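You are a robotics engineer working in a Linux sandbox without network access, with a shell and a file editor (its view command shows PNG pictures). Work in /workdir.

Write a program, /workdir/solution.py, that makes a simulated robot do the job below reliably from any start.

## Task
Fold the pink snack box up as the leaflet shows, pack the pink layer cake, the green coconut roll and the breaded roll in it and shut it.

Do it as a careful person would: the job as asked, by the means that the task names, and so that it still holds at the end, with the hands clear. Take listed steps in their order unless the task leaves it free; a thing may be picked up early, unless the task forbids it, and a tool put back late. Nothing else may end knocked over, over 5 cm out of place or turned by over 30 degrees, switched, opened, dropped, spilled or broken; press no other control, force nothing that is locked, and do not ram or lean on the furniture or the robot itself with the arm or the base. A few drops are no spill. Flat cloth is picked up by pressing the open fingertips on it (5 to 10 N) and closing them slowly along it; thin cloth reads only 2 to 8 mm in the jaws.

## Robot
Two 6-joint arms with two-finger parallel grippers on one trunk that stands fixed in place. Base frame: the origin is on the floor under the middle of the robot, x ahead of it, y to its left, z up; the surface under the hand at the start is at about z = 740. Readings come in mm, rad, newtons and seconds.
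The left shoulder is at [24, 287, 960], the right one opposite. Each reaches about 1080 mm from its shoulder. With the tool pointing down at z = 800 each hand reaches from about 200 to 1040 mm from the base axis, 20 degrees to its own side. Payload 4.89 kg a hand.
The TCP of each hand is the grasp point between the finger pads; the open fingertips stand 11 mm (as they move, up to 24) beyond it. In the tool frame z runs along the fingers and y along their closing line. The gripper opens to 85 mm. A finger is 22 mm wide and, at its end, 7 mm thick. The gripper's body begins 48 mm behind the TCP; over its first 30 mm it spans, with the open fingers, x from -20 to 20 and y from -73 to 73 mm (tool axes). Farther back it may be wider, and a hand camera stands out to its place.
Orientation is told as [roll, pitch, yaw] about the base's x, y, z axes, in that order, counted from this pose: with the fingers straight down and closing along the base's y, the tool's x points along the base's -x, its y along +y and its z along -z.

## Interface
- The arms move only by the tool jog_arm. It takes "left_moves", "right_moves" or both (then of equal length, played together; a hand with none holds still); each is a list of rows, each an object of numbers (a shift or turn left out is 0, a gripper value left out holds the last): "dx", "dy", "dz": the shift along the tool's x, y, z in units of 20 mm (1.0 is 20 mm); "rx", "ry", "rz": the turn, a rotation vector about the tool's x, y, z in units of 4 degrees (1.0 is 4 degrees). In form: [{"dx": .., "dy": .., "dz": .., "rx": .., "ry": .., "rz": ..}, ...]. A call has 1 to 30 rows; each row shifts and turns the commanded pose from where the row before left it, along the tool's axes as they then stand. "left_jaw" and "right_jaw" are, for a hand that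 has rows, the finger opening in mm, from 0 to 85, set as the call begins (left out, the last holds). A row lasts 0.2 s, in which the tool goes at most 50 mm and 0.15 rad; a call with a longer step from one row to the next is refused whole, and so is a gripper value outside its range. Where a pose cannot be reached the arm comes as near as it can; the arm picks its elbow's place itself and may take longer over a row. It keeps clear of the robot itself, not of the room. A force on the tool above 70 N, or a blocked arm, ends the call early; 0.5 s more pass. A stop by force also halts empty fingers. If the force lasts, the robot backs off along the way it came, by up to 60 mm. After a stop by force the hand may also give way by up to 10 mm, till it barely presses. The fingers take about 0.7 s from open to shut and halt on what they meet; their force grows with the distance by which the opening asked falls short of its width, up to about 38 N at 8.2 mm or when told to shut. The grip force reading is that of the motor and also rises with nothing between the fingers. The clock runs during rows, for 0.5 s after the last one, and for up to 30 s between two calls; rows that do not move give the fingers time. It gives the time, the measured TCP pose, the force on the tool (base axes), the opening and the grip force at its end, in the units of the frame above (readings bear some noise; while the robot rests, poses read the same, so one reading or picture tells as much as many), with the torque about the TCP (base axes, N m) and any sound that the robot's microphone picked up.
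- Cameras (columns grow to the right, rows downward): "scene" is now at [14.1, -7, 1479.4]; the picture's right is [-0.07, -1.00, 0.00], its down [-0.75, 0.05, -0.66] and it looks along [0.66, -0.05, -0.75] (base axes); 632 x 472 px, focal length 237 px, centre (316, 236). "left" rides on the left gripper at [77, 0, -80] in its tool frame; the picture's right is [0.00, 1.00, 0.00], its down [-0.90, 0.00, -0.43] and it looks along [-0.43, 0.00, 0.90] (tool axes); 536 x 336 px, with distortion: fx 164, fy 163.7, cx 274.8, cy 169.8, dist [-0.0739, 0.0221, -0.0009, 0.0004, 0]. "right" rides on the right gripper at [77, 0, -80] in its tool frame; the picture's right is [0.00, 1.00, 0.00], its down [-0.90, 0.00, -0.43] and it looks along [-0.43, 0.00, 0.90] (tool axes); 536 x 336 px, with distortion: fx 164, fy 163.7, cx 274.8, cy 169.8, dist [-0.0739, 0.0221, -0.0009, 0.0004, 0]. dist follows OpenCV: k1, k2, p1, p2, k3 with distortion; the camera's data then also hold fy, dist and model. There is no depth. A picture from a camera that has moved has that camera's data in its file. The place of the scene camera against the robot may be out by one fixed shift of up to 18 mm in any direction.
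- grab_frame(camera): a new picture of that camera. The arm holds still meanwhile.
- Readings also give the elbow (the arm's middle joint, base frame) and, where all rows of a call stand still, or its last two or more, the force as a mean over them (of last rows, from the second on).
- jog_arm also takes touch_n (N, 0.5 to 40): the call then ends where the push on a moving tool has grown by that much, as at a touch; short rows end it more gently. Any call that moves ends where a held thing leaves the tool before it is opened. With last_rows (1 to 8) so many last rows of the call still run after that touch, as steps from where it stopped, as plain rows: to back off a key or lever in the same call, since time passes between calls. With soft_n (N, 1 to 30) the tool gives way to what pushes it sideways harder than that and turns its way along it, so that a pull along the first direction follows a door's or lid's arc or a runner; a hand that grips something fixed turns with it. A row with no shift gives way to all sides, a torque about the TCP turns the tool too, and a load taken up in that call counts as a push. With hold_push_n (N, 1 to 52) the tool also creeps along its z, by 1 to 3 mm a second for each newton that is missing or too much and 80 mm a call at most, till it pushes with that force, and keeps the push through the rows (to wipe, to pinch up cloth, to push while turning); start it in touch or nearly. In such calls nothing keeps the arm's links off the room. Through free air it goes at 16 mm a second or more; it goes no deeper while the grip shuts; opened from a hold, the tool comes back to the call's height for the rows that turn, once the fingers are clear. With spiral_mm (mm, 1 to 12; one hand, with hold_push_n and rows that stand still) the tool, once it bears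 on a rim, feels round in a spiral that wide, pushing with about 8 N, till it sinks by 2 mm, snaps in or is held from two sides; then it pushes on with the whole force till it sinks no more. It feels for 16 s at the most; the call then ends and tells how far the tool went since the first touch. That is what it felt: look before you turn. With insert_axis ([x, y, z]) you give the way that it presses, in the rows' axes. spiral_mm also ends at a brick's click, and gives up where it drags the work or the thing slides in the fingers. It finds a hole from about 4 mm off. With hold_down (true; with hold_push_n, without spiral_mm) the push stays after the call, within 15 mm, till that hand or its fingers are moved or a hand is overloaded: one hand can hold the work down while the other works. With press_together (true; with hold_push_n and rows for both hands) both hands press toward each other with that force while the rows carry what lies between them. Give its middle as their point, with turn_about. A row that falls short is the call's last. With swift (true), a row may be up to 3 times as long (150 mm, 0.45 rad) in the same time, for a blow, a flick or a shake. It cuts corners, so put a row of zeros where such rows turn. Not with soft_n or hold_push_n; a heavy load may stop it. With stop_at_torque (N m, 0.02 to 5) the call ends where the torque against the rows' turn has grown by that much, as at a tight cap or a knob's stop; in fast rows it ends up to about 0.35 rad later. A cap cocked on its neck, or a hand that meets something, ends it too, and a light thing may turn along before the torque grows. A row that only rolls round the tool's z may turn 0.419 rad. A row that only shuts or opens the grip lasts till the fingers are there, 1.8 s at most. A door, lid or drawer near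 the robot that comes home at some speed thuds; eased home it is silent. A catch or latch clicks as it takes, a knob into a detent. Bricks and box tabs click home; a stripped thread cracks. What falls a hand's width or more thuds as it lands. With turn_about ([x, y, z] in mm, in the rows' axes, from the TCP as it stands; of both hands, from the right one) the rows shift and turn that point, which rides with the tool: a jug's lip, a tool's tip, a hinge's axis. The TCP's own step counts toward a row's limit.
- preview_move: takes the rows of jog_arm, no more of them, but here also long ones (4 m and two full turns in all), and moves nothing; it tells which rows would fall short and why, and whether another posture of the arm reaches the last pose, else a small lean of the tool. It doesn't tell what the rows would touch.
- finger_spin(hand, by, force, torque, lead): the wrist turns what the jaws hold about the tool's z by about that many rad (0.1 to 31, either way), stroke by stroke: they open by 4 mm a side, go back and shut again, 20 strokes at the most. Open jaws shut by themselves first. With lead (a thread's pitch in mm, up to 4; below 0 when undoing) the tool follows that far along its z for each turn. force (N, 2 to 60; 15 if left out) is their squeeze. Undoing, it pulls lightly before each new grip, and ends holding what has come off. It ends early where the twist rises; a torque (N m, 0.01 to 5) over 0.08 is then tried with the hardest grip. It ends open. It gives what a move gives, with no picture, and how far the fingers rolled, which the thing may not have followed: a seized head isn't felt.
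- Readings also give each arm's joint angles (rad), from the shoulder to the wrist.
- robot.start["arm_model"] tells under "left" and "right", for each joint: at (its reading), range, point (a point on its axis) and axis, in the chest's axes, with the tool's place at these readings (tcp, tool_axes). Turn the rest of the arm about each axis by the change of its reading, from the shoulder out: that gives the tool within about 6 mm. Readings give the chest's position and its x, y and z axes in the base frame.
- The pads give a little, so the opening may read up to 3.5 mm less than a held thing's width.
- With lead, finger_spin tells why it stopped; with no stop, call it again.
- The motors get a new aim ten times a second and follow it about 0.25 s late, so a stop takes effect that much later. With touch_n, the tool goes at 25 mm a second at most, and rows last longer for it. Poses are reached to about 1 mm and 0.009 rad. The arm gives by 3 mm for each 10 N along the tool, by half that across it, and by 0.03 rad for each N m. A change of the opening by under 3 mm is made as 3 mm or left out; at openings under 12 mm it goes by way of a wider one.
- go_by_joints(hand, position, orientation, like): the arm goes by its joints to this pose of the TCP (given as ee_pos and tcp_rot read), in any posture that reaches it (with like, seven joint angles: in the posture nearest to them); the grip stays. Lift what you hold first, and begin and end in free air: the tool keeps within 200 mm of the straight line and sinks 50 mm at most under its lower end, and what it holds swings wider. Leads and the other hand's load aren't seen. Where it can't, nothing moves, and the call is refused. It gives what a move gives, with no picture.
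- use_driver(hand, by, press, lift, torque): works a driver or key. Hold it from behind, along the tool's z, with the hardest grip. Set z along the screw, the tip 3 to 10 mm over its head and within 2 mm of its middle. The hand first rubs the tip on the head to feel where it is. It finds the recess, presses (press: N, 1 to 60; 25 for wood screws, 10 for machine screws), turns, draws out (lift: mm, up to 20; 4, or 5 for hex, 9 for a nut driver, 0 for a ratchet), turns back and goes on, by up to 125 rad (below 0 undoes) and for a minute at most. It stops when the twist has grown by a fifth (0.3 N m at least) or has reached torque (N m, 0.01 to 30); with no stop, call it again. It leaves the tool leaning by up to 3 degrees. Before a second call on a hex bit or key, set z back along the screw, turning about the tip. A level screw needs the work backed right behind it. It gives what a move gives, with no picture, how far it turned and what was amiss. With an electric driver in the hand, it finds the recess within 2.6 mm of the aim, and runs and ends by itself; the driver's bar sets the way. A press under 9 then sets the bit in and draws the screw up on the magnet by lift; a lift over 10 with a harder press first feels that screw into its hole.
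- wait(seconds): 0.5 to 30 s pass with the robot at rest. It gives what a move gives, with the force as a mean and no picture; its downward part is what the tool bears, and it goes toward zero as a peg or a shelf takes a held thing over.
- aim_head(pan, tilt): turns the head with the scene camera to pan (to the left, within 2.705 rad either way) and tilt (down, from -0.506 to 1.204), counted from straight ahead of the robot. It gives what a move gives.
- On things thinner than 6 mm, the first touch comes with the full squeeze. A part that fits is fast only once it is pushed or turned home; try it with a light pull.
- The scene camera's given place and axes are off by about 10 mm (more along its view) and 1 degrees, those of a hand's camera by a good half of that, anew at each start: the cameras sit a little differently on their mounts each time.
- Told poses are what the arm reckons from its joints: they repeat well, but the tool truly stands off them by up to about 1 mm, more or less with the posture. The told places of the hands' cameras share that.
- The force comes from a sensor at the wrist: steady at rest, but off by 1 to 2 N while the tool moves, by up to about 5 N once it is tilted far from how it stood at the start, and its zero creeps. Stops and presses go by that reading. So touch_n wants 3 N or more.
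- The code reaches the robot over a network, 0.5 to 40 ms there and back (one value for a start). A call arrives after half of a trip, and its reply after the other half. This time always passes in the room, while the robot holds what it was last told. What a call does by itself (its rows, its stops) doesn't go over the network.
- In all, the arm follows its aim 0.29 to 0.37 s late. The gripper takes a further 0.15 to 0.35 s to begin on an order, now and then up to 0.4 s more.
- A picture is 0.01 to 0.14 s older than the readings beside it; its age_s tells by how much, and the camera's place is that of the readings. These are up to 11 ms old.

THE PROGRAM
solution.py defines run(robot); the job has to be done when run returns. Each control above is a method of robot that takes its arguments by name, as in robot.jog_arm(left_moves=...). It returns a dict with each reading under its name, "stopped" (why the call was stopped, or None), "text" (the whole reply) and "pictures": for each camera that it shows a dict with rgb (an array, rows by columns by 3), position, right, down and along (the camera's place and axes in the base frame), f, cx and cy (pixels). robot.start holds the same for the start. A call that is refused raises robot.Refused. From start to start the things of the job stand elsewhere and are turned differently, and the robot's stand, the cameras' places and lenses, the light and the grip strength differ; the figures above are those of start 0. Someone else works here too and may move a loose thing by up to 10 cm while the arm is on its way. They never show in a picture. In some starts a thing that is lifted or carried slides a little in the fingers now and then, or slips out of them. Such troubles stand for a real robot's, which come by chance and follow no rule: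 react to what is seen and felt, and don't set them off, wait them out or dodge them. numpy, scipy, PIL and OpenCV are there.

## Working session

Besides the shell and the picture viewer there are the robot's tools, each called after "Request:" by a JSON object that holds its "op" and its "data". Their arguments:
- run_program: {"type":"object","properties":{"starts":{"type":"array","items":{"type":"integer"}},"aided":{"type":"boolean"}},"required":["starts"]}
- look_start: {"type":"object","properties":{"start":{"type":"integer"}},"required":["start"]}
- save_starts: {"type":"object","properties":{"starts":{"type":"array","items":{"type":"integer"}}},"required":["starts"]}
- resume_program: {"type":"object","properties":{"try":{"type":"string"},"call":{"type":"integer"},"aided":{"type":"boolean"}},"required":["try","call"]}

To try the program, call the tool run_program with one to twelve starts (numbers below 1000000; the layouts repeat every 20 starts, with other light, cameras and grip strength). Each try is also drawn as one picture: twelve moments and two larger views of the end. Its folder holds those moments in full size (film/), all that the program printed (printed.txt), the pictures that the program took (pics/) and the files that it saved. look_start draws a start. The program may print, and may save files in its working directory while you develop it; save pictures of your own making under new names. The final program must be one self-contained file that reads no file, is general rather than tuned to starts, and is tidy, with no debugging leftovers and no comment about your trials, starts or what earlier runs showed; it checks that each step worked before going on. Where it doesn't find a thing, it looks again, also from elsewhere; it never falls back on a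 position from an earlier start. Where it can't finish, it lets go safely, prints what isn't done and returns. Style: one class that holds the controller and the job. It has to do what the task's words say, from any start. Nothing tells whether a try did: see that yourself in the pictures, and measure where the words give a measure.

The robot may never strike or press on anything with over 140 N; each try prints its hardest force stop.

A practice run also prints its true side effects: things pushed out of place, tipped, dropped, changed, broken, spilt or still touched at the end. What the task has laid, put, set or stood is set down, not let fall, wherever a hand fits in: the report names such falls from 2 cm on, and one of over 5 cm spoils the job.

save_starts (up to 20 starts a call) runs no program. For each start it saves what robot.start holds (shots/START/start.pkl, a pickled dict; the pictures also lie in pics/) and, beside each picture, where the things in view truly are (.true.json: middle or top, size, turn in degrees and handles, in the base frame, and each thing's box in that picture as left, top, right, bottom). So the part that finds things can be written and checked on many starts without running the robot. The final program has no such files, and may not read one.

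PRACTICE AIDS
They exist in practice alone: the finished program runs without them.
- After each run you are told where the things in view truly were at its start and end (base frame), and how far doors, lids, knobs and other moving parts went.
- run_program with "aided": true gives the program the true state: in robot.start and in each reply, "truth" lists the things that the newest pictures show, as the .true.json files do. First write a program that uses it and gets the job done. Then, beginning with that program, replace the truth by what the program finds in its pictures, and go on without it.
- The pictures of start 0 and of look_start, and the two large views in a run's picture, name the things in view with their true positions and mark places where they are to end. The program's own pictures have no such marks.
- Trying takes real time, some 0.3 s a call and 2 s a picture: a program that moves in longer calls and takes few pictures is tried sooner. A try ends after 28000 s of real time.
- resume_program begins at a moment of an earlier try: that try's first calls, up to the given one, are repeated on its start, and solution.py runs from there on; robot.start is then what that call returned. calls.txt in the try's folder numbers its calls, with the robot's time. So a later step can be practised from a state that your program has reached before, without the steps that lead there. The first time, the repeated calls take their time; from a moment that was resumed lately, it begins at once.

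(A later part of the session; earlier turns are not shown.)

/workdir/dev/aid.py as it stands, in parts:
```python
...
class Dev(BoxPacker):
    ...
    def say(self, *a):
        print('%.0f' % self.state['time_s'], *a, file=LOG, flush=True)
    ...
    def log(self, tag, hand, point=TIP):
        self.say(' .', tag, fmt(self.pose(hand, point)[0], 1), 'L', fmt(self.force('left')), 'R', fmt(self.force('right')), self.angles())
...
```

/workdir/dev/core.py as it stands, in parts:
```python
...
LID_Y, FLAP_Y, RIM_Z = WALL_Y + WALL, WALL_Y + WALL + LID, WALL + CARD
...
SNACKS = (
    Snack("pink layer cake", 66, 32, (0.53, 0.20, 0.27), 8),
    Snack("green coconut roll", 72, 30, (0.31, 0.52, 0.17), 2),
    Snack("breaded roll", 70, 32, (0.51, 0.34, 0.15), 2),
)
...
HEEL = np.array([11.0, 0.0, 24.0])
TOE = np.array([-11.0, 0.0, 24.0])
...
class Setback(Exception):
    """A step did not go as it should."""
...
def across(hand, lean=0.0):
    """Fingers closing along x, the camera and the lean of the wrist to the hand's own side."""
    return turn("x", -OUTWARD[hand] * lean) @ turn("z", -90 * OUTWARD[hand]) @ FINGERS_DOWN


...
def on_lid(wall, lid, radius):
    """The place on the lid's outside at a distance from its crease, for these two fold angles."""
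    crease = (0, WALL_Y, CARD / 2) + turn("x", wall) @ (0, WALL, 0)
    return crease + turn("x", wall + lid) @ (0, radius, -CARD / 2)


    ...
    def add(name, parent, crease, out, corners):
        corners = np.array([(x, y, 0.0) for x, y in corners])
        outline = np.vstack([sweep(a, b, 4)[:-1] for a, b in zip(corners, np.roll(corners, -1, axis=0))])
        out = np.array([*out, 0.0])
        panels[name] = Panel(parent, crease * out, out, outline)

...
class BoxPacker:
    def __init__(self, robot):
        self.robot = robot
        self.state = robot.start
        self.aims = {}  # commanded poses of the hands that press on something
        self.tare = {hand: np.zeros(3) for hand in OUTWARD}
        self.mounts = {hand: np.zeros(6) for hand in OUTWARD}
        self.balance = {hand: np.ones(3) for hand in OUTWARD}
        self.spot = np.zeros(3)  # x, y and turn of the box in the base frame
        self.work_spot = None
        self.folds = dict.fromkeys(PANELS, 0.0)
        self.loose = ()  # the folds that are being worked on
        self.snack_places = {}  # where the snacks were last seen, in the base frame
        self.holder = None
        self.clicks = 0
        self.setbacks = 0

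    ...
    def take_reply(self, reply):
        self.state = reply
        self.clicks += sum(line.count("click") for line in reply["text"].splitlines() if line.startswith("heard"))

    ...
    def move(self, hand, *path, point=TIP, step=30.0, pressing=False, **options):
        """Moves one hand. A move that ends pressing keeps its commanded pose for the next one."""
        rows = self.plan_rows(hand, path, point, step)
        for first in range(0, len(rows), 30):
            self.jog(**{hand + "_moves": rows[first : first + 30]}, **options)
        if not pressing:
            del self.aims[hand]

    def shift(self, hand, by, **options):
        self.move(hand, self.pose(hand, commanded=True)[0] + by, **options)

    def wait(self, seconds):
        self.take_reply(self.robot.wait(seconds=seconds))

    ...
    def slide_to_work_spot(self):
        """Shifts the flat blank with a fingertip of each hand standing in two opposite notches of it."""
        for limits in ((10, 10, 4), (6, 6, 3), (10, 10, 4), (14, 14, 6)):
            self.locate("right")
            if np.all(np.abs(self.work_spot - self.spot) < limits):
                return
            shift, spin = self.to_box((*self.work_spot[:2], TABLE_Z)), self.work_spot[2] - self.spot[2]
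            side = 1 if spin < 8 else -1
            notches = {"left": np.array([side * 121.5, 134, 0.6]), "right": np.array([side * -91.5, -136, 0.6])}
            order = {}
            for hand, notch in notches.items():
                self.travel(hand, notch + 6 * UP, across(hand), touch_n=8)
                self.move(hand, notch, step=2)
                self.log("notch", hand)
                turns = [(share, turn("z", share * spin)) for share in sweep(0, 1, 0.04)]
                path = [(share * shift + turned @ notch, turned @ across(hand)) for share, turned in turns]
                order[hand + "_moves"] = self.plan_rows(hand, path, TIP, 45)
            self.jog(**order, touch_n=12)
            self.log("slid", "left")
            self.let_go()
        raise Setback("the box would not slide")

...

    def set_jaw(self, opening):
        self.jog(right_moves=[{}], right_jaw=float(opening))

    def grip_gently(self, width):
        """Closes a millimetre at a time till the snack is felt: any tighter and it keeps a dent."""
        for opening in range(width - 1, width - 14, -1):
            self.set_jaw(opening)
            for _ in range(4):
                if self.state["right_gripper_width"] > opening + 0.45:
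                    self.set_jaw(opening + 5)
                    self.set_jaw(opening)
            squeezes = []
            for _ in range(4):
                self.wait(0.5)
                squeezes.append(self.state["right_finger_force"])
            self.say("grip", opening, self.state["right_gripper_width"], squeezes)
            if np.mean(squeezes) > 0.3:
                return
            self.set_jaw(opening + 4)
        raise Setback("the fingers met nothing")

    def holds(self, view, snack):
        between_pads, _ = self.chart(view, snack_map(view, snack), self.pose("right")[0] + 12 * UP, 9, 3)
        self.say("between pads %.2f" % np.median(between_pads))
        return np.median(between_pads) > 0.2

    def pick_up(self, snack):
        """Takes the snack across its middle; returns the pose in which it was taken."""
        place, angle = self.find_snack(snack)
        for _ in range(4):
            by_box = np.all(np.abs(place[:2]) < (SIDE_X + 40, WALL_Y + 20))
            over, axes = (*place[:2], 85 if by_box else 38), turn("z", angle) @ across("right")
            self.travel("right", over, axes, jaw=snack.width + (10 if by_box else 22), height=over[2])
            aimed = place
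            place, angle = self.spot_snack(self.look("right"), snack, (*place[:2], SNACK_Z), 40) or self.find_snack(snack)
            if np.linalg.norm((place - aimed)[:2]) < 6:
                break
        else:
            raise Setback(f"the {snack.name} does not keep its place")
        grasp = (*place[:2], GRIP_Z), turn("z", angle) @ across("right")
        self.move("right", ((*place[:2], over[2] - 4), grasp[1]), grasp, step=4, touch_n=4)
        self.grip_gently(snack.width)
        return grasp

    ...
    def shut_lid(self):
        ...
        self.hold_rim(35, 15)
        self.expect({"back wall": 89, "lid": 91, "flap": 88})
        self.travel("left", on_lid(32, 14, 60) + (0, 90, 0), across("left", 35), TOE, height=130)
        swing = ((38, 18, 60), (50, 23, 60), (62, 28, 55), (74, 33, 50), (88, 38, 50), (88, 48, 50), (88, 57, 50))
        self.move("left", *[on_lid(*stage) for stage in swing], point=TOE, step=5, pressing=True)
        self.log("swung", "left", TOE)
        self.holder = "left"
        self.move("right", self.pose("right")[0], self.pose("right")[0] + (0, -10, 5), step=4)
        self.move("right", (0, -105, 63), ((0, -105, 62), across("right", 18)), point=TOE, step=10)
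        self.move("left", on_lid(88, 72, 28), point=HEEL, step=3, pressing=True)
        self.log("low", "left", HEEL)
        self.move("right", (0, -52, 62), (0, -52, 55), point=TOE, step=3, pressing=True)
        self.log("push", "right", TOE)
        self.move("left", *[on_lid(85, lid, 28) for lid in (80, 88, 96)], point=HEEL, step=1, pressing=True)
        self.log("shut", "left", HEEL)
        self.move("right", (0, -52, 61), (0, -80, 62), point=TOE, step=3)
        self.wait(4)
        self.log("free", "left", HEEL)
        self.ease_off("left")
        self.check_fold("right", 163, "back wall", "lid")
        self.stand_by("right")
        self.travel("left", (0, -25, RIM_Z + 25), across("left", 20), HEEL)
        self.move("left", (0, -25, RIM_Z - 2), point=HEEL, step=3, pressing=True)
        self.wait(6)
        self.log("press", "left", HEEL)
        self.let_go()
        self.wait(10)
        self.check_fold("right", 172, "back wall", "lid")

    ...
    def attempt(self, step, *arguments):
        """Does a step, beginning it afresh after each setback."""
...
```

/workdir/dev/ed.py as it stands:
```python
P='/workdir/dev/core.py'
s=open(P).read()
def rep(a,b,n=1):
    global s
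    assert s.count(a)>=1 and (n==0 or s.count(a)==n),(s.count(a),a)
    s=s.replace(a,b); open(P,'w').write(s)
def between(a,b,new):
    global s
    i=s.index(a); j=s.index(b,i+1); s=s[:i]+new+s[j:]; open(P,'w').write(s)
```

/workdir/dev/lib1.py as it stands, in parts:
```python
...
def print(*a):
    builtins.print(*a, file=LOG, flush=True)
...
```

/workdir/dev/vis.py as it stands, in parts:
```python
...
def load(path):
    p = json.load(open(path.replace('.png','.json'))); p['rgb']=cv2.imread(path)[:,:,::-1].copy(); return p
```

Request:
{"op": "run_program", "data": {"starts": [5,3,8,15], "aided": true}}

```text
start 5: the program ran to its end; ended at 891 s after 444 calls; force stops 0; side effects: none; picture: runs/059_start5/film.png
truly, at the start (base frame, mm): pink snack box middle [655.0, 16.0, 741.0], turned 29.0 degrees; pink layer cake middle [562.0, -246.0, 754.0], turned -98.0 degrees; pink snack box inside top [654.0, 17.0, 743.0], turned 29.0 degrees; green coconut roll middle [636.0, -251.0, 755.0], turned -94.0 degrees; breaded roll middle [711.0, -256.0, 755.0], turned -90.0 degrees; pink snack box left back ear middle [513.0, 42.0, 741.0], turned to 0.0 degrees (shut 90.0, open 0.0); pink snack box back wall middle [611.0, 96.0, 741.0], turned to -0.0 degrees (shut 90.0, open 0.0); pink snack box left lid wing middle [480.0, 126.0, 741.0], turned to 0.0 degrees (shut 90.0, open 0.0); pink snack box lid middle [569.0, 172.0, 741.0], turned to -0.0 degrees (shut 90.0, open 0.0); pink snack box left side middle [557.0, -38.0, 741.0], turned to -0.0 degrees (shut 90.0, open 0.0); square bamboo tray middle [638.0, -480.0, 751.0], turned -90.0 degrees; pink snack box lid flap middle [530.0, 244.0, 741.0], turned to 0.0 degrees (shut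 90.0, open 0.0); pink snack box right back ear middle [709.0, 149.0, 741.0], turned to 0.0 degrees (shut 90.0, open 0.0); pink snack box right lid wing middle [656.0, 223.0, 741.0], turned to 0.0 degrees (shut 90.0, open 0.0); steel cake dish middle [636.0, -251.0, 744.0], turned -94.0 degrees; pink snack box right side middle [753.0, 69.0, 741.0], turned to -0.0 degrees (shut 90.0, open 0.0)
truly, at the end (base frame, mm): pink snack box wall top middle [603.0, -41.0, 791.0], turned to 93.4 degrees (shut 90.0, open 0.0); pink snack box lid flap middle [603.0, -33.0, 768.0], turned to 86.2 degrees (shut 90.0, open 0.0); pink snack box front wall middle [603.0, -44.0, 767.0], turned to 89.4 degrees (shut 90.0, open 0.0); pink snack box inner wall middle [603.0, -37.0, 766.0], turned to 85.8 degrees (shut 90.0, open 0.0); pink snack box lid middle [602.0, 29.0, 790.0], turned to 93.5 degrees (shut 90.0, open 0.0); pink snack box left side middle [515.0, 20.0, 767.0], turned to 89.9 degrees (shut 90.0, open 0.0); pink snack box right side middle [689.0, 24.0, 767.0], turned to 89.8 degrees (shut 90.0, open 0.0); pink snack box back wall middle [600.0, 90.0, 767.0], turned to 87.6 degrees (shut 90.0, open 0.0); steel cake dish middle [636.0, -251.0, 744.0], turned -94.0 degrees; leaflet middle [924.0, 40.0, 873.0], turned -90.0 degrees
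truly, parts that move: pink snack box left back ear turns from 90 (shut) to 0 (open) degrees: 0 at the start, -39.1 to 161.3 on the way, 91.8 at the end; pink snack box back wall turns from 90 (shut) to 0 (open) degrees: -0 at the start, -0 to 90.7 on the way, 87.6 at the end; pink snack box left lid wing turns from 90 (shut) to 0 (open) degrees: 0 at the start, 0 to 161.8 on the way, 95.3 at the end; pink snack box lid turns from 90 (shut) to 0 (open) degrees: -0 at the start, -0 to 93.5 on the way, 93.5 at the end; pink snack box left side turns from 90 (shut) to 0 (open) degrees: -0 at the start, -0.1 to 149.3 on the way, 89.9 at the end; pink snack box lid flap turns from 90 (shut) to 0 (open) degrees: 0 at the start, 0 to 111.7 on the way, 86.2 at the end; pink snack box right back ear turns from 90 (shut) to 0 (open) degrees: 0 at the start, -28.3 to 164.3 on the way, 91.8 at the end; pink snack box right lid wing turns from 90 (shut) to 0 (open) degrees: 0 at the start, 0 to 160.7 on the way, 94.6 at the end
The box is folded, packed and shut.

start 3: the program ran to its end; ended at 892 s after 448 calls; force stops 0; side effects: none; picture: runs/059_start3/film.png
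truly, at the start (base frame, mm): pink snack box middle [628.0, 57.0, 741.0], turned 28.0 degrees; pink layer cake middle [580.0, -240.0, 754.0], turned -94.0 degrees; pink snack box inside top [627.0, 58.0, 743.0], turned 28.0 degrees; green coconut roll middle [655.0, -239.0, 755.0], turned -90.0 degrees; breaded roll middle [730.0, -239.0, 755.0], turned -86.0 degrees; pink snack box lid middle [543.0, 214.0, 741.0], turned to -0.0 degrees (shut 90.0, open 0.0); pink snack box back wall middle [584.0, 138.0, 741.0], turned to -0.0 degrees (shut 90.0, open 0.0); pink snack box left lid wing middle [453.0, 169.0, 741.0], turned to 0.0 degrees (shut 90.0, open 0.0); pink snack box left back ear middle [486.0, 84.0, 741.0], turned to 0.0 degrees (shut 90.0, open 0.0); pink snack box lid flap middle [504.0, 286.0, 741.0], turned to 0.0 degrees (shut 90.0, open 0.0); pink snack box right lid wing middle [630.0, 264.0, 741.0], turned to 0.0 degrees (shut 90.0, open 0.0); pink snack box right back ear middle [682.0, 190.0, 741.0], turned to 0.0 degrees (shut 90.0, open 0.0); steel cake dish middle [655.0, -239.0, 744.0], turned -90.0 degrees; pink snack box left side middle [529.0, 4.0, 741.0], turned to -0.0 degrees (shut 90.0, open 0.0); pink snack box right side middle [726.0, 110.0, 741.0], turned to -0.0 degrees (shut 90.0, open 0.0); square bamboo tray middle [638.0, -480.0, 751.0], turned -90.0 degrees
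truly, at the end (base frame, mm): pink snack box wall top middle [598.0, -30.0, 791.0], turned to 93.2 degrees (shut 90.0, open 0.0); pink snack box front wall middle [598.0, -34.0, 767.0], turned to 89.4 degrees (shut 90.0, open 0.0); pink snack box inner wall middle [598.0, -26.0, 766.0], turned to 86.0 degrees (shut 90.0, open 0.0); pink snack box lid flap middle [598.0, -22.0, 766.0], turned to 85.0 degrees (shut 90.0, open 0.0); pink snack box lid middle [596.0, 40.0, 789.0], turned to 94.7 degrees (shut 90.0, open 0.0); pink snack box left side middle [510.0, 31.0, 767.0], turned to 89.9 degrees (shut 90.0, open 0.0); pink snack box right side middle [683.0, 35.0, 767.0], turned to 89.9 degrees (shut 90.0, open 0.0); steel cake dish middle [655.0, -239.0, 744.0], turned -90.0 degrees; leaflet middle [924.0, 40.0, 873.0], turned -90.0 degrees
truly, parts that move: pink snack box lid turns from 90 (shut) to 0 (open) degrees: -0 at the start, -0 to 94.7 on the way, 94.7 at the end; pink snack box back wall turns from 90 (shut) to 0 (open) degrees: -0 at the start, -0.2 to 90.7 on the way, 87.7 at the end; pink snack box left lid wing turns from 90 (shut) to 0 (open) degrees: 0 at the start, 0 to 158.9 on the way, 93.6 at the end; pink snack box left back ear turns from 90 (shut) to 0 (open) degrees: 0 at the start, -46.1 to 162.7 on the way, 89.9 at the end; pink snack box lid flap turns from 90 (shut) to 0 (open) degrees: 0 at the start, 0 to 111.9 on the way, 85 at the end; pink snack box right lid wing turns from 90 (shut) to 0 (open) degrees: 0 at the start, 0 to 160.9 on the way, 94.8 at the end; pink snack box right back ear turns from 90 (shut) to 0 (open) degrees: 0 at the start, -27.9 to 163.4 on the way, 89.8 at the end; pink snack box left side turns from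 90 (shut) to 0 (open) degrees: -0 at the start, -0 to 151.1 on the way, 89.9 at the end
The box is folded, packed and shut.

start 8: the program ran to its end; ended at 1009 s after 510 calls; force stops 0; side effects: none; picture: runs/059_start8/film.png
truly, at the start (base frame, mm): pink snack box middle [638.0, -8.0, 741.0], turned 8.0 degrees; pink layer cake middle [591.0, -257.0, 754.0], turned -95.0 degrees; pink snack box inside top [637.0, -6.0, 743.0], turned 8.0 degrees; green coconut roll middle [666.0, -258.0, 755.0], turned -91.0 degrees; breaded roll middle [741.0, -260.0, 755.0], turned -87.0 degrees; steel cake dish middle [666.0, -258.0, 744.0], turned -91.0 degrees; pink snack box back wall middle [625.0, 83.0, 741.0], turned to -0.0 degrees (shut 90.0, open 0.0); square bamboo tray middle [638.0, -530.0, 751.0], turned -90.0 degrees; pink snack box left back ear middle [515.0, 67.0, 741.0], turned to 0.0 degrees (shut 90.0, open 0.0); pink snack box lid middle [614.0, 169.0, 741.0], turned to -0.0 degrees (shut 90.0, open 0.0); pink snack box left side middle [527.0, -23.0, 741.0], turned to -0.0 degrees (shut 90.0, open 0.0); pink snack box left lid wing middle [513.0, 158.0, 741.0], turned to 0.0 degrees (shut 90.0, open 0.0); pink snack box right back ear middle [736.0, 98.0, 741.0], turned to 0.0 degrees (shut 90.0, open 0.0); pink snack box left front ear middle [540.0, -115.0, 741.0], turned to -0.0 degrees (shut 90.0, open 0.0); pink snack box inner wall middle [658.0, -155.0, 741.0], turned to -0.0 degrees (shut 90.0, open 0.0); pink snack box right lid wing middle [713.0, 185.0, 741.0], turned to 0.0 degrees (shut 90.0, open 0.0)
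truly, at the end (base frame, mm): pink snack box wall top middle [605.0, -47.0, 791.0], turned to 93.3 degrees (shut 90.0, open 0.0); pink snack box front wall middle [605.0, -51.0, 767.0], turned to 89.4 degrees (shut 90.0, open 0.0); pink snack box inner wall middle [605.0, -44.0, 766.0], turned to 86.0 degrees (shut 90.0, open 0.0); pink snack box lid flap middle [605.0, -39.0, 764.0], turned to 84.1 degrees (shut 90.0, open 0.0); pink snack box lid middle [604.0, 23.0, 788.0], turned to 95.4 degrees (shut 90.0, open 0.0); pink snack box left side middle [517.0, 15.0, 767.0], turned to 89.9 degrees (shut 90.0, open 0.0); pink snack box right side middle [690.0, 17.0, 767.0], turned to 89.8 degrees (shut 90.0, open 0.0); pink snack box back wall middle [603.0, 84.0, 767.0], turned to 87.7 degrees (shut 90.0, open 0.0); steel cake dish middle [666.0, -258.0, 744.0], turned -91.0 degrees; leaflet middle [924.0, -10.0, 873.0], turned -90.0 degrees
truly, parts that move: pink snack box back wall turns from 90 (shut) to 0 (open) degrees: -0 at the start, -0 to 90.7 on the way, 87.7 at the end; pink snack box left back ear turns from 90 (shut) to 0 (open) degrees: 0 at the start, -43 to 161.9 on the way, 89.5 at the end; pink snack box lid turns from 90 (shut) to 0 (open) degrees: -0 at the start, -0 to 95.4 on the way, 95.4 at the end; pink snack box left side turns from 90 (shut) to 0 (open) degrees: -0 at the start, -0 to 150.3 on the way, 89.9 at the end; pink snack box left lid wing turns from 90 (shut) to 0 (open) degrees: 0 at the start, 0 to 159.7 on the way, 93 at the end; pink snack box right back ear turns from 90 (shut) to 0 (open) degrees: 0 at the start, -27.9 to 162.9 on the way, 89.5 at the end; pink snack box left front ear turns from 90 (shut) to 0 (open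) degrees: -0 at the start, -43.1 to 153.8 on the way, 89.6 at the end; pink snack box inner wall turns from 90 (shut) to 0 (open) degrees: -0 at the start, -0.6 to 109.6 on the way, 86 at the end
The box is folded, packed and shut.

start 15: the program ran to its end; ended at 991 s after 482 calls; force stops 0; side effects: none; picture: runs/059_start15/film.png
truly, at the start (base frame, mm): pink snack box middle [673.0, -37.0, 741.0], turned -5.0 degrees; pink layer cake middle [617.0, -308.0, 754.0], turned -93.0 degrees; pink snack box inside top [673.0, -35.0, 743.0], turned -5.0 degrees; green coconut roll middle [692.0, -307.0, 755.0], turned -89.0 degrees; breaded roll middle [767.0, -305.0, 755.0], turned -85.0 degrees; pink snack box left back ear middle [570.0, 64.0, 741.0], turned to 0.0 degrees (shut 90.0, open 0.0); pink snack box left side middle [562.0, -27.0, 741.0], turned to -0.0 degrees (shut 90.0, open 0.0); steel cake dish middle [692.0, -307.0, 744.0], turned -89.0 degrees; pink snack box left lid wing middle [589.0, 152.0, 741.0], turned to 0.0 degrees (shut 90.0, open 0.0); pink snack box back wall middle [681.0, 55.0, 741.0], turned to -0.0 degrees (shut 90.0, open 0.0); pink snack box lid middle [689.0, 141.0, 741.0], turned to -0.0 degrees (shut 90.0, open 0.0); pink snack box inner wall middle [660.0, -184.0, 741.0], turned to -0.0 degrees (shut 90.0, open 0.0); pink snack box left front ear middle [554.0, -119.0, 741.0], turned to -0.0 degrees (shut 90.0, open 0.0); pink snack box wall top middle [663.0, -156.0, 741.0], turned to -0.0 degrees (shut 90.0, open 0.0); pink snack box lid flap middle [696.0, 222.0, 741.0], turned to 0.0 degrees (shut 90.0, open 0.0); pink snack box front wall middle [665.0, -128.0, 741.0], turned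 to -0.0 degrees (shut 90.0, open 0.0)
truly, at the end (base frame, mm): pink snack box wall top middle [651.0, -96.0, 791.0], turned to 93.6 degrees (shut 90.0, open 0.0); pink snack box front wall middle [651.0, -99.0, 767.0], turned to 89.4 degrees (shut 90.0, open 0.0); pink snack box lid flap middle [651.0, -88.0, 768.0], turned to 86.0 degrees (shut 90.0, open 0.0); pink snack box inner wall middle [651.0, -92.0, 766.0], turned to 85.6 degrees (shut 90.0, open 0.0); pink snack box lid middle [651.0, -25.0, 790.0], turned to 93.7 degrees (shut 90.0, open 0.0); pink snack box left side middle [565.0, -32.0, 767.0], turned to 90.0 degrees (shut 90.0, open 0.0); pink snack box right side middle [738.0, -32.0, 767.0], turned to 90.0 degrees (shut 90.0, open 0.0); steel cake dish middle [692.0, -307.0, 744.0], turned -89.0 degrees; leaflet middle [969.0, -51.0, 873.0], turned -91.0 degrees
truly, parts that move: pink snack box left back ear turns from 90 (shut) to 0 (open) degrees: 0 at the start, -45.3 to 162.6 on the way, 89.4 at the end; pink snack box left side turns from 90 (shut) to 0 (open) degrees: -0 at the start, -0.1 to 150.9 on the way, 90 at the end; pink snack box left lid wing turns from 90 (shut) to 0 (open) degrees: 0 at the start, 0 to 158.9 on the way, 92.9 at the end; pink snack box back wall turns from 90 (shut) to 0 (open) degrees: -0 at the start, -0.1 to 90.7 on the way, 87.3 at the end; pink snack box lid turns from 90 (shut) to 0 (open) degrees: -0 at the start, -0 to 93.7 on the way, 93.7 at the end; pink snack box inner wall turns from 90 (shut) to 0 (open) degrees: -0 at the start, -1.5 to 109 on the way, 85.6 at the end; pink snack box left front ear turns from 90 (shut) to 0 (open) degrees: -0 at the start, -45.4 to 156.6 on the way, 89.6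 at the end; pink snack box wall top turns from 90 (shut) to 0 (open) degrees: -0 at the start, -0 to 97.8 on the way, 93.6 at the end
The box is folded, packed and shut.
```

```bash
cd /workdir; for i in 4 3 2 1; do dev/pr $i 130 | grep "SETB\|FAIL\|TEXT\|edge\|runs\|notch\|slid\|pried"; dev/pr $i 150 | sed -n '/== shut_lid/,$p' | head -22; done
```

```text
/workdir/runs/059_start15
23 edge 6 536,0
62 . notch 121.7,133.7,-0.1 L -0,-1,0 R -1,-1,-0 (673,-37,-5)
69 . notch -91.8,-136,0.7 L 0,-1,-0 R -0,-0,0 
75 . slid 76.8,147.5,1.7 L 2,0,2 R -0,-1,0 (652,-30,1)
96 . notch 121.5,134,0.4 L 0,-0,0 R -0,-0,0 
103 . notch -91.8,-136.8,0.7 L 0,-1,-0 R -0,0,1 
109 . slid 117.2,128.5,0.4 L -0,-0,-0 R 0,0,0 (650,-31,1)
152 . pried 16 128.8,-12.6,26.8 L -9,1,34 R 15,-0,4 FS=31 (650,-31,0)
203 . pried 21 -128.2,-12,24.4 L 8,-1,30 R -14,0,4 FS=87 FFE=-13 FBE=-13 NS=34 (651,-31,0)
301 . pried 14 0.6,-149.8,54.6 L -1,7,33 R 0,0,1 WT=3 FS=87 FFE=91
313 . pried 15 -0,-150.3,53.8 L -1,7,33 R -0,-5,2 FW=14 WT=24 IW=14
380 TEXT ['heard: click, click']
516 . pried 16 -117.2,199.7,18.4 L -16,3,4 R 8,2,28 FBE=95 NWG=33
565 . pried 15 117.4,200.5,21.9 L 14,1,4 R -6,-1,33 FWG=32 NWG=94
612 . pried 17 -0.2,274.8,19.8 L -2,13,4 R 1,-7,32 FLA=35 FWG=94
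892 SETBACK shut_lid the lid stands at 139 degrees
834 == shut_lid call 409
843 fit 54 r err -0.3,2.1,0.1
853 fit 55 l err 0.3,3.6,0.4
867 . swung -0.4,29.2,82.3 L 1,2,4 R -1,-1,12 BW=91 LID=49
872 . low -0,43.8,63.8 L 1,1,7 R -0,1,-1 LID=60
877 . push 0.4,-52.6,57.9 L -0,4,9 R -2,-2,8 LID=57 FLA=93
880 . shut 0.3,44.5,64.6 L -5,3,31 R -1,-2,6 
888 . free 0.9,44.5,60.5 L -3,3,23 R 1,-2,-1 BW=88 LID=71 FLA=38 (651,-31,0)
892 fit 56 r err -2,2.2,0.3 BW 106/89 LID 33/55 FLA 16/50
892 SETBACK shut_lid the lid stands at 139 degrees
903 fit 57 r err 0.2,0.9,0.1 BW 50 LID 43/40 FLA 16/51
915 fit 58 l err -0.1,2.9,0.3 BW 54/50 LID 35 FLA 62/51
931 . swung 1.4,27.7,82.0 L 1,1,4 R -1,-2,14 BW=84 LID=62 FLA=51 (651,-32,0)
936 . low 1.8,42.1,63.3 L -0,1,5 R 1,1,-1 BW=86 LID=73 NBE=94
941 . push -0.3,-52.4,57.7 L -0,3,11 R -2,-2,5 LID=65 FLA=95
944 . shut 1.9,42.5,57.9 L -2,2,14 R -1,-2,5 LID=82 FLA=101 FBE=89 NBE=89
952 . free 1.9,41.3,54.0 L 1,-1,7 R 0,1,-1 LID=89 FLA=90
955 fit 59 r err 0.1,1.5,-0.1 BW 90/87 LID 86/90 FLA 88/89
971 . press 0.6,-24.5,50.7 L 0,-1,1 R 0,0,-1 LID=94 FLA=86
991 fit 60 r err -0.1,1.5,0.0 BW 90 LID 89/94 FLA 88/86
/workdir/runs/059_start3
23 edge 6 485,1
60 . notch 121.8,133.6,0.0 L 1,-0,-0 R -0,1,-0 (628,57,28)
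68 . notch -92.3,-135.9,0.8 L -0,-0,-0 R -0,1,1 
74 . slid 125.6,62,0.3 L 0,0,-0 R -0,0,1 (598,35,2)
96 . notch 121.2,134.1,0.8 L 1,0,0 R 0,0,0 (597,35,2)
103 . notch -91.6,-136.3,0.1 L 0,0,0 R -0,1,1 
109 . slid 116.9,132.1,0.3 L 1,-0,0 R 1,0,0 (596,35,2)
150 . pried 19 129.2,-12.8,26.2 L -8,-0,33 R 12,-1,3 FS=32 (596,34,1)
200 . pried 15 -127.5,-12.1,23.0 L 7,-1,32 R -14,-1,4 FS=87 FFE=-13 FBE=-13 NS=33 (597,35,1)
298 . pried 15 1.7,-152.8,55.2 L -0,5,31 R -1,-6,1 FW=19 WT=14 IW=13 FS=87 FFE=88
363 TEXT ['heard: click, click']
494 . pried 13 -116.8,199.4,18.1 L -15,1,5 R 7,-0,32 FBE=96 NWG=32
541 . pried 16 118.2,200.1,22.4 L 14,-0,4 R -7,-1,34 FWG=32 NWG=94 (597,35,1)
585 . pried 17 1.2,276.5,20.8 L -1,16,4 R -1,-7,32 FLA=30 FWG=95
794 TEXT ["stopped in row 16 (right hand): the force on the tool changed by as much as was asked; the commanded pose now lies on t
801 == shut_lid call 406
809 fit 54 r err -0.4,-2,0.3
818 fit 55 l err 0.8,2.4,0.5
834 . swung -0.8,29.3,81.1 L 2,-1,0 R -0,-1,12 BW=91 LID=54
838 . low -0.9,43.5,62.8 L 1,-1,2 R 0,-0,-0 LID=67 (597,33,1)
843 . push -0.3,-51.9,56.6 L -0,2,5 R 0,-2,2 LID=63 FLA=102
846 . shut -0.8,44.9,56.2 L -1,2,12 R 1,-4,2 BW=87 LID=85 FLA=100 FBE=93 NBE=93
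854 . free -1,44.1,51.7 L 0,-2,2 R 0,0,-0 LID=94 FLA=85 FBE=90 NBE=90
857 fit 56 r err 0.4,1.7,0.5 BW 90/88 LID 89/95 FLA 88/85
873 . press 0.3,-24.9,51.1 L 0,-2,-1 R -0,-0,-1 (596,33,1)
892 fit 57 r err 0.4,0.9,0.4 BW 90 LID 89/95 FLA 88/85
/workdir/runs/059_start5
23 edge 6 487,0
60 . notch 121.3,133.7,1.1 L 0,0,0 R -0,0,-1 (655,16,29)
67 . notch -90.9,-136.1,1.3 L 0,0,0 R -0,-0,1 
74 . slid 119.3,96.3,0.6 L 0,0,0 R -0,-1,0 (602,24,1)
96 . notch 121.6,133.6,0.3 L 0,0,0 R 1,-1,-1 
104 . notch -91.4,-135.5,0.8 L 0,0,0 R 0,-0,1 
109 . slid 114,131.8,1.2 L 1,0,0 R 0,-1,0 (601,24,1)
150 . pried 16 128.7,-12.7,26.9 L -9,1,32 R 14,-1,3 FS=32 (601,23,1)
200 . pried 19 -128.5,-12,24.3 L 8,-1,31 R -12,1,3 FS=87 FFE=-13 FBE=-13 NS=33 (602,24,1)
296 . pried 17 0.7,-152.4,55.7 L -1,7,33 R 2,-6,1 FW=19 WT=15 IW=14 FS=87 FFE=90
360 TEXT ['heard: click, click']
489 . pried 16 -116.6,200.2,19.1 L -13,1,4 R 7,0,31 FBE=96 NWG=34
538 . pried 16 117.8,200.2,22.2 L 15,-0,4 R -9,-0,33 FWG=32 NWG=96
582 . pried 18 0.8,277.1,21.0 L -2,19,6 R -1,-6,32 FLA=30 FWG=95 (602,23,2)
716 TEXT ["stopped in row 16 (right hand): the force on the tool changed by as much as was asked; the commanded pose now lies on t
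797 == shut_lid call 400
806 fit 54 r err 0.3,0.4,0.1
818 fit 55 l err 0.4,0.1,0.3
832 . swung -0.1,28.5,82.3 L 0,2,3 R 0,-2,11 BW=91 LID=51
838 . low 0,42.7,64.2 L 0,1,6 R -1,0,1 LID=63 (602,22,1)
843 . push -1.2,-52,57.7 L -1,4,10 R -2,-1,6 LID=59 FLA=99
846 . shut 0.5,44.2,58.6 L -2,2,16 R -1,-2,6 BW=89 LID=76 FLA=109
853 . free 0.4,43.6,53.8 L 0,1,5 R -0,1,0 LID=90 FLA=90
856 fit 56 r err 0.3,1.3,0.2 BW 89/88 LID 88/91 FLA 88/89
872 . press 0.5,-25.7,51.6 L -0,-0,1 R -0,1,1 LID=94 FLA=86
891 fit 57 r err 0.4,1.5,0.3 BW 90 LID 88/94 FLA 88/86
/workdir/runs/059_start8
22 edge 6 488,0
60 . notch 122.3,134,1.0 L -0,-0,-0 R 0,-0,0 (638,-8,8)
67 . notch -91.3,-135.5,0.4 L -0,0,-0 R -1,-0,0 
73 . slid 96.7,147.3,0.8 L 1,-1,1 R -0,-1,0 (603,17,1)
94 . notch 121.7,134.3,0.5 L -0,0,-0 R 1,-0,-0 (602,17,1)
101 . notch -91.8,-135.7,0.4 L -0,-0,0 R -0,-0,1 
106 . slid 114.1,131.8,1.0 L -0,-0,-0 R 0,-0,0 
147 . pried 17 128.1,-11.9,27.1 L -9,0,35 R 14,2,3 FS=33
197 . pried 18 -128.3,-12.3,23.4 L 7,1,30 R -13,-3,4 FS=87 FFE=-13 FBE=-13 NS=33 (603,18,1)
294 . pried 15 0.8,-152.2,55.8 L -0,5,33 R 2,-6,2 FW=19 WT=16 IW=14 FS=87 FFE=89 (602,18,1)
358 TEXT ['heard: click, click']
491 . pried 18 -116.8,200,19.7 L -12,-2,3 R 8,1,32 FBE=96 NWG=34
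540 . pried 14 117.5,200.4,21.5 L 15,1,4 R -6,-1,34 FWG=31 NWG=94 (602,18,1)
586 . pried 22 -0.5,276.1,21.3 L -1,15,4 R -0,-6,33 FLA=30 FWG=95 (602,17,1)
778 TEXT ['stopped in row 1 (right hand): the held thing left the tool; the commanded pose is now the measured one']
778 SETBACK pack stopped in row 1 (right hand): the held thing left the tool; the commanded pose is now the measured one
805 SETBACK pack the breaded roll is not in the fingers
911 SETBACK shut_lid the lid stands at 144 degrees
853 == shut_lid call 437
861 fit 62 r err 0.3,0.4,-0.6
873 fit 63 l err -0,2.7,-0.2
887 . swung 0.6,27.8,83.0 L 1,2,2 R -0,-1,13 BW=91 LID=51
892 . low 0.6,42.8,65.4 L -0,2,4 R -1,-1,0 LID=60
897 . push 0.1,-52.2,57.1 L -1,5,9 R -2,-3,7 LID=56 FLA=91 (603,18,1)
900 . shut 1.2,43.7,66.3 L -7,4,31 R -1,-3,5 
907 . free 1.4,43.4,61.5 L -2,5,20 R 1,-4,0 BW=88 LID=71 FLA=33
911 fit 64 r err 0.1,-0.9,-0.9 BW 88/89 LID 55/55 FLA 47/49
911 SETBACK shut_lid the lid stands at 144 degrees
922 fit 65 r err 0.3,0.6,-0.9 BW 46 LID 55/39 FLA 47/50
934 fit 66 l err 0.4,5.4,-0.2 BW 55/50 LID 34 FLA 70/50
949 . swung 1,28.6,79.0 L -0,1,3 R 0,-2,13 BW=86 LID=63 FLA=50 (603,15,1)
954 . low 1.3,43.4,60.6 L 0,1,4 R -0,-1,0 LID=76
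959 . push -1,-51.8,57.2 L -2,3,11 R -2,-3,7 BW=88 LID=68 FLA=104
962 . shut 1.3,44,56.7 L -4,2,19 R -1,-5,6 BW=87 LID=84 FBE=89 NBE=89
970 . free 1.4,43.6,51.3 L -1,1,6 R -1,-1,1 LID=95 FLA=84
973 fit 67 r err 0.3,0.5,-1.1 BW 89/88 LID 90/95 FLA 88/84
989 . press 0.8,-24.4,50.8 L 0,0,-0 R -1,-1,0 (604,16,1)
1009 fit 68 r err -0.1,0.8,-0.9 BW 90 LID 88/95 FLA 88/84
```

```bash
cd /workdir; dev/pr 1 150 | sed -n '/== pack bread/,/== shut/p'; awk '$2>768 && $2<812' runs/059_start8/all.txt | sed 's/  */ /g; s/ l \[.*\] r / /'; for i in 4 3 2; do dev/pr $i 150 | sed -n '/== pack pink/,/== shut/p' | grep "grip\|down\|pads" | tr '\n' ' '; echo; dev/pr $i 150 | sed -n '/== check_p/,/== shut/p' | grep "snack"; done
```

```text
765 == pack breaded roll 48.0 call 374
768 fit 48 r err 0.6,-0.1,-0.4
771 snack 49 bread 136,-278,-1 true 136,-279,15,2 c1.05
774 snack 50 bread 136,-278,-1 true 136,-279,15,2 c0.87
778 TEXT ['stopped in row 1 (right hand): the held thing left the tool; the commanded pose is now the measured one']
778 SETBACK pack stopped in row 1 (right hand): the held thing left the tool; the commanded pose is now the measured one
784 fit 51 r err 0.8,0.5,-0.5
787 snack 52 bread 136,-280,-1 true 137,-281,15,-1 c0.96
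790 snack 53 bread 136,-279,-1 true 137,-281,15,-1 c0.89
798 grip 31 30.8 [0.4, 0.6, 0.2, 0.4]
805 fit 54 r err -0.1,-0.3,-0.3
805 between pads 0.00
805 between pads 0.00
805 SETBACK pack the breaded roll is not in the fingers
811 fit 56 r err 0.9,-1.5,-0.3
815 snack 57 bread 134,-279,-1 true 135,-279,15,-2 c0.93
818 snack 58 bread 135,-277,-1 true 135,-279,15,-2 c0.81
826 grip 31 31.1 [0, 0.1, 0.1, 0.1]
833 grip 30 30.4 [1, 0.4, 0.9, 0.1]
840 fit 59 r err -0.2,-0.3,-0.2
840 between pads 0.61
840 snack 59 bread 50,3,-4 true 49,3,77,0 c0.67
845 . down 48.2,6,9.1 L 1,0,0 R -1,-0,1 
851 fit 60 r err -0.1,-0.1,-0.3
851 snack 60 bread 48,6,-1 true 48,5,14,-1 c0.79
851 == check_packed pink layer cake green coconut roll breaded roll call 435
853 fit 61 r err -0,-0.2,-0.3
853 snack 61 pink -50,4,-1 true -48,4,13,0 c0.94
853 snack 61 green 0,3,-1 true -1,3,14,0 c0.65
853 snack 61 bread 48,6,-1 true 48,5,14,-1 c0.81
853 == shut_lid call 437
378 770.8 [ 136.5 -218.4 124.8] e[ 0.4 -0.1 -0.2] f[-1. 0.2 0.4] 50.4 0.1
380 773.6 [ 136.3 -278.1 38.5] e[0.1 0.2 0.5] f[-0.6 -0.4 0.4] 54.2 0.1
382 776.5 [ 136.1 -278. 7.6] e[-0.1 0.3 -0.4] f[-1. -1. 1.2] 54.2 0.1
383 778.3 [ 136. -278.5 7.7] e[0. 0. 0.] f[-0.8 -0.3 1.3] 31.1 0.0
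384 779.9 [ 135.8 -278.3 130.5] e[-0.1 0.2 0.5] f[-1.5 -0.1 -0.3] 31.1 0.1
385 781.8 [ -0.2 -169.5 130.3] e[-0.2 0.5 0.3] f[-0.3 -0.2 0.3] 0.0 27.8
386 782.6 [ 0. -169.7 130. ] e[0. 0. 0.] f[-0.6 -0.2 0.5] 0.0 27.1
387 784.2 [ 0.2 -70.6 124.6] e[ 0.2 -0.6 -0.4] f[-0.6 0. -0.2] 0.0 27.3
389 787.0 [ 136.3 -218.6 125.2] e[0.2 0.2 0.2] f[-1.4 0.1 0.6] 49.7 0.1
391 789.5 [ 136.6 -280.9 38.1] e[ 0.5 -0.6 0.1] f[-1.2 -0.6 0.6] 53.5 0.2
393 792.5 [ 135.7 -279. 8. ] e[-0.4 -0.1 0. ] f[-0.7 0.1 0.6] 53.5 0.0
394 793.7 [ 135.6 -279. 8. ] e[0. 0. 0.] f[-0.6 0.1 0.6] 30.8 0.1
395 794.7 [ 135.6 -279. 8. ] e[0. 0. 0.] f[-0.9 -0.4 0.3] 30.8 0.4
396 795.7 [ 135.6 -279. 8. ] e[0. 0. 0.] f[-0.6 -0.3 0.5] 30.8 0.6
397 796.7 [ 135.6 -279. 8. ] e[0. 0. 0.] f[-0.6 0.1 0.6] 30.8 0.2
398 797.7 [ 135.6 -279. 8. ] e[0. 0. 0.] f[-0.7 -0.4 0.6] 30.8 0.4
399 799.4 [ 135.3 -278.8 36. ] e[-0.3 0.2 0. ] f[-0.5 -0.4 0. ] 30.8 0.1
400 802.0 [ 47.7 -125.7 35.7] e[-0.3 -0.7 -0.3] f[-1.1 -0.8 0.6] 30.8 0.0
401 804.6 [47.5 5.1 70.1] e[-0.5 0.1 0.1] f[-1.1 -0.2 1. ] 30.8 0.1
404 806.2 [ 47.6 5.3 130.4] e[-0.9 -0.5 0.4] f[-0.7 -0.4 0.3] 30.8 0.0
405 808.2 [ -0.1 -170.3 129.6] e[-0.1 -0.3 -0.4] f[-0.8 0.6 -0.4] 0.0 31.2
406 809.1 [ -0.4 -170. 129.4] e[0. 0. 0.] f[-0.6 0.2 -0.2] 0.0 30.6
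407 811.4 [ 1.3 -70.9 125.3] e[ 1.3 -0.9 0.3] f[-1. 0. 0.] 0.0 30.6
742 grip 31 31.7 [1.2, 1.3, 1.1, 0.7] 749 between pads 0.57 755 . down -48.5,4.1,9.2 L 0,-0,0 R 1,-0,0 BW=46 778 grip 29 29.3 [0.5, 1, 0.6, 0.6] 784 between pads 0.51 790 . down 0.1,4.8,9.1 L 0,-0,0 R 1,-0,-1 LID=18 813 grip 31 29.9 [1.2, 1.7, 1.3, 1.4] 820 between pads 0.71 826 . down 48,5.4,9.4 L 1,0,0 R 0,1,-1  
834 snack 53 pink -48,4,2 true -48,4,13,-0 c0.68
834 snack 53 green -2,6,-1 true -1,5,14,1 c0.50
834 snack 53 bread 48,6,-1 true 47,4,14,-0 c0.67
706 grip 31 30.8 [0.5, 0.4, 1.1, 1.5] 713 between pads 0.61 718 . down -48.1,4.8,9.9 L 0,-1,-1 R -0,0,1 BW=44 746 grip 29 29.2 [0.7, 1.3, 0.3, 1.3] 753 between pads 0.40 759 . down 0.5,6.1,9.3 L 0,-1,-2 R 0,1,-0 LID=23 781 grip 31 31.2 [0.9, 0.5, 1, 0.9] 788 between pads 0.67 794 . down 48.9,8.3,10.1 L 0,-1,-1 R -0,-0,0  
801 snack 53 pink -50,6,-1 true -47,6,13,-1 c0.74
801 snack 53 green -2,6,-1 true -1,7,14,0 c0.43
801 snack 53 bread 48,9,-1 true 48,8,14,-1 c0.67
704 grip 31 31.1 [1.1, 1.3, 0.8, 0.6] 710 between pads 0.60 716 . down -47.9,6.2,10.0 L 0,0,0 R -1,1,0 BW=47 739 grip 29 29.2 [1.1, 0.9, 1, 1.0] 746 between pads 0.46 751 . down 0.6,5.8,9.3 L -0,0,0 R -0,-0,1 LID=19 777 grip 31 31.1 [1.1, 1.3, 0.7, 1.3] 784 between pads 0.67 790 . down 48.1,10.3,9.7 L -0,0,0 R -0,-1,3  
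797 snack 53 pink -48,6,2 true -48,5,13,1 c0.89
797 snack 53 green -2,3,-1 true -2,5,14,1 c0.52
797 snack 53 bread 46,8,-1 true 46,7,14,-0 c0.78
```

```bash
cd /workdir/dev; python3 - <<'E'
import json,glob
S={}
for f in glob.glob('/workdir/shots/*/pics/*.true.json'):
    t=json.load(open(f)); t=t['things'] if isinstance(t,dict) else t
    for x in t:
        if 'roll' in x['name'] or 'layer' in x['name']: S.setdefault((x['name'],str(x.get('size'))),set()).add(int(f.split('/')[3]))
for k,v in S.items(): print(k,len(v))
from ed import *
rep('((10, 10, 4), (6, 6, 3), (10, 10, 4), (14, 14, 6))','((10, 8, 4), (10, 8, 4), (12, 10, 5), (14, 12, 6))')
rep('''            side = 1 if spin < 8 else -1
''','''            shift[0] += np.clip(shift[0], -6, 6)  # the play in the notches
            side = 1 if spin < 8 else -1
''')
between('        self.move("right", (0, -105, 63)','        self.log("shut"','''        self.move("right", (0, -105, 60), ((0, -105, 58), across("right")), point=TOE, step=10)
        self.move("left", on_lid(88, 74, 28), point=HEEL, step=3, pressing=True)
        self.log("low", "left", HEEL)
        self.move("right", (0, -50, 56), (0, -50, 50), point=TOE, step=3, pressing=True)
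        self.log("push", "right", TOE)
        self.move("left", on_lid(85, 84, 28), point=HEEL, step=1, pressing=True)
        self.log("lower", "left", HEEL)
        self.move("right", ((0, -50, 56), across("right", 18)), point=TOE, step=1, pressing=True)
        self.log("lean", "right", TOE)
        self.move("left", on_lid(85, 96, 28), point=HEEL, step=1, pressing=True)
''')
rep('(0, -52, 61), (0, -80, 62)','(0, -50, 62), (0, -80, 62)')
between('    def set_jaw','    def holds','''    def set_jaw(self, opening):
        self.take_reply(self.robot.jog_arm(right_moves=[{}], right_jaw=float(opening)))

    def grip_gently(self, snack):
        """Closes half a millimetre at a time till the snack is felt: any tighter and it keeps a dent."""
        for opening in np.arange(snack.width - 1 - 0.3 * self.slips[snack], 18, -0.5):
            self.set_jaw(opening)
            for _ in range(4):
                if self.state["right_gripper_width"] > opening + 0.45:
                    self.set_jaw(opening + 5)
                    self.set_jaw(opening)
            squeezes = []
            for _ in range(6):
                self.wait(0.5)
                squeezes.append(self.state["right_finger_force"])
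            self.say("grip", opening, self.state["right_gripper_width"], "%.2f" % np.mean(squeezes))
            if np.mean(squeezes) > 0.3:
                return
            self.set_jaw(opening + 4)
        raise Setback("the fingers met nothing")

''')
rep('''        self.holder = None
        self.clicks = 0
''','''        self.slips = dict.fromkeys(SNACKS, 0)
        self.holder = None
        self.clicks = 0
''')
rep('self.grip_gently(snack.width)','self.grip_gently(snack)')
E
cd ..; dev/rs 059_start15 409 <<'E'
b.attempt(b.shut_lid)
E
```

```text
('pink layer cake', '[66.0, 32.0, 21.0]') 40
('green coconut roll', '[72.0, 30.0, 22.0]') 40
('breaded roll', '[70.0, 32.0, 22.0]') 40
```

Request:
{"op": "resume_program", "data": {"try": "059_start15", "call": 409, "aided": true}}

```text
start 15: the program ran to its end; ended at 927 s after 44 calls; force stops 0; side effects: none; picture: runs/060_start15/film.png
truly, at the start (base frame, mm): pink snack box middle [673.0, -37.0, 741.0], turned -5.0 degrees; pink layer cake middle [617.0, -308.0, 754.0], turned -93.0 degrees; pink snack box inside top [673.0, -35.0, 743.0], turned -5.0 degrees; green coconut roll middle [692.0, -307.0, 755.0], turned -89.0 degrees; breaded roll middle [767.0, -305.0, 755.0], turned -85.0 degrees; pink snack box left back ear middle [570.0, 64.0, 741.0], turned to 0.0 degrees (shut 90.0, open 0.0); pink snack box left side middle [562.0, -27.0, 741.0], turned to -0.0 degrees (shut 90.0, open 0.0); steel cake dish middle [692.0, -307.0, 744.0], turned -89.0 degrees; pink snack box left lid wing middle [589.0, 152.0, 741.0], turned to 0.0 degrees (shut 90.0, open 0.0); pink snack box back wall middle [681.0, 55.0, 741.0], turned to -0.0 degrees (shut 90.0, open 0.0);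 pink snack box lid middle [689.0, 141.0, 741.0], turned to -0.0 degrees (shut 90.0, open 0.0); pink snack box inner wall middle [660.0, -184.0, 741.0], turned to -0.0 degrees (shut 90.0, open 0.0); pink snack box left front ear middle [554.0, -119.0, 741.0], turned to -0.0 degrees (shut 90.0, open 0.0); pink snack box wall top middle [663.0, -156.0, 741.0], turned to -0.0 degrees (shut 90.0, open 0.0); pink snack box lid flap middle [696.0, 222.0, 741.0], turned to 0.0 degrees (shut 90.0, open 0.0); pink snack box front wall middle [665.0, -128.0, 741.0], turned to -0.0 degrees (shut 90.0, open 0.0)
truly, at the end (base frame, mm): pink snack box wall top middle [650.0, -95.0, 791.0], turned to 93.6 degrees (shut 90.0, open 0.0); pink snack box lid flap middle [650.0, -86.0, 768.0], turned to 86.1 degrees (shut 90.0, open 0.0); pink snack box front wall middle [650.0, -98.0, 767.0], turned to 89.4 degrees (shut 90.0, open 0.0); pink snack box inner wall middle [650.0, -91.0, 766.0], turned to 85.6 degrees (shut 90.0, open 0.0); pink snack box lid middle [650.0, -24.0, 790.0], turned to 93.6 degrees (shut 90.0, open 0.0); pink snack box right side middle [737.0, -31.0, 767.0], turned to 90.0 degrees (shut 90.0, open 0.0); pink snack box left side middle [564.0, -31.0, 767.0], turned to 90.0 degrees (shut 90.0, open 0.0); pink snack box back wall middle [650.0, 37.0, 767.0], turned to 87.6 degrees (shut 90.0, open 0.0); steel cake dish middle [692.0, -307.0, 744.0], turned -89.0 degrees; leaflet middle [969.0, -51.0, 873.0], turned -91.0 degrees
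truly, parts that move: pink snack box left back ear turns from 90 (shut) to 0 (open) degrees: 0 at the start, -45.3 to 162.6 on the way, 92.5 at the end; pink snack box left side turns from 90 (shut) to 0 (open) degrees: -0 at the start, -0.1 to 150.9 on the way, 90 at the end; pink snack box left lid wing turns from 90 (shut) to 0 (open) degrees: 0 at the start, 0 to 158.9 on the way, 93.5 at the end; pink snack box back wall turns from 90 (shut) to 0 (open) degrees: -0 at the start, -0.1 to 90.7 on the way, 87.6 at the end; pink snack box lid turns from 90 (shut) to 0 (open) degrees: -0 at the start, -0 to 93.6 on the way, 93.6 at the end; pink snack box inner wall turns from 90 (shut) to 0 (open) degrees: -0 at the start, -1.5 to 109 on the way, 85.6 at the end; pink snack box left front ear turns from 90 (shut) to 0 (open) degrees: -0 at the start, -45.4 to 156.6 on the way, 89.6 at the end; pink snack box wall top turns from 90 (shut) to 0 (open) degrees: -0 at the start, -0 to 97.8 on the way, 93.6 at the end
```

```bash
cd /workdir; dev/pr
```

```text
/workdir/runs/060_start15
834 == shut_lid call 409
840 fit 1 r err -0.2,2.1,0.1
850 fit 2 l err 0,3.9,0.2
864 . swung 0.2,28.1,82.6 L 0,2,4 R -1,-1,13 FW=90 WT=94 IW=86 BW=91 LID=50 FLA=62 FFE=90 FBE=95 FWG=94 NFE=90 NBE=95 (650,-31,0)
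870 . low 0.4,42.6,63.4 L 0,2,7 R 1,1,-1 LID=63
875 . push 0.1,-50.1,53.2 L -0,5,11 R -1,-2,9 LID=57 FLA=109
876 . lower 0.3,43.2,63.3 L -1,2,14 R -1,-2,10 LID=62 FLA=111
878 . lean 0.3,-50.6,58.5 L -1,2,14 R 0,-2,5 FLA=105
880 . shut 0.6,42.4,58.6 L -2,2,16 R 0,-2,5 LID=74 FLA=113
888 . free 0.6,42.4,53.9 L 1,0,6 R 1,1,-2 BW=89 LID=88 FLA=92
891 fit 3 r err 0,1.9,0.2 BW 89/88 LID 85/88 FLA 88/90
908 . press 0.2,-25.8,51.0 L 0,-0,2 R 1,2,-1 LID=94 FLA=86 FS=90 NS=90 NWG=94
927 fit 4 r err 0,1.3,-0.1 BW 90 LID 88/94 FLA 88/86
```

```bash
cd /workdir/dev; python3 - <<'E'
from ed import *
rep('self.move("left", on_lid(85, 96, 28), point=HEEL','self.move("left", on_lid(85, 102, 28), on_lid(85, 92, 28), point=HEEL')
rep('(0, -25, RIM_Z - 2)','(0, -25, RIM_Z)')
E
cd ..; dev/rs 059_start15 409 <<'E'
hr=b.hold_rim
def h(*a):
    hr(*a); b.spot=b.spot+(2,-4.5,0.7)
b.hold_rim=h
b.attempt(b.shut_lid)
b.wait(30);b.wait(30); b.told={}; b.log('end','left')
E
```

```text
(no output)
```

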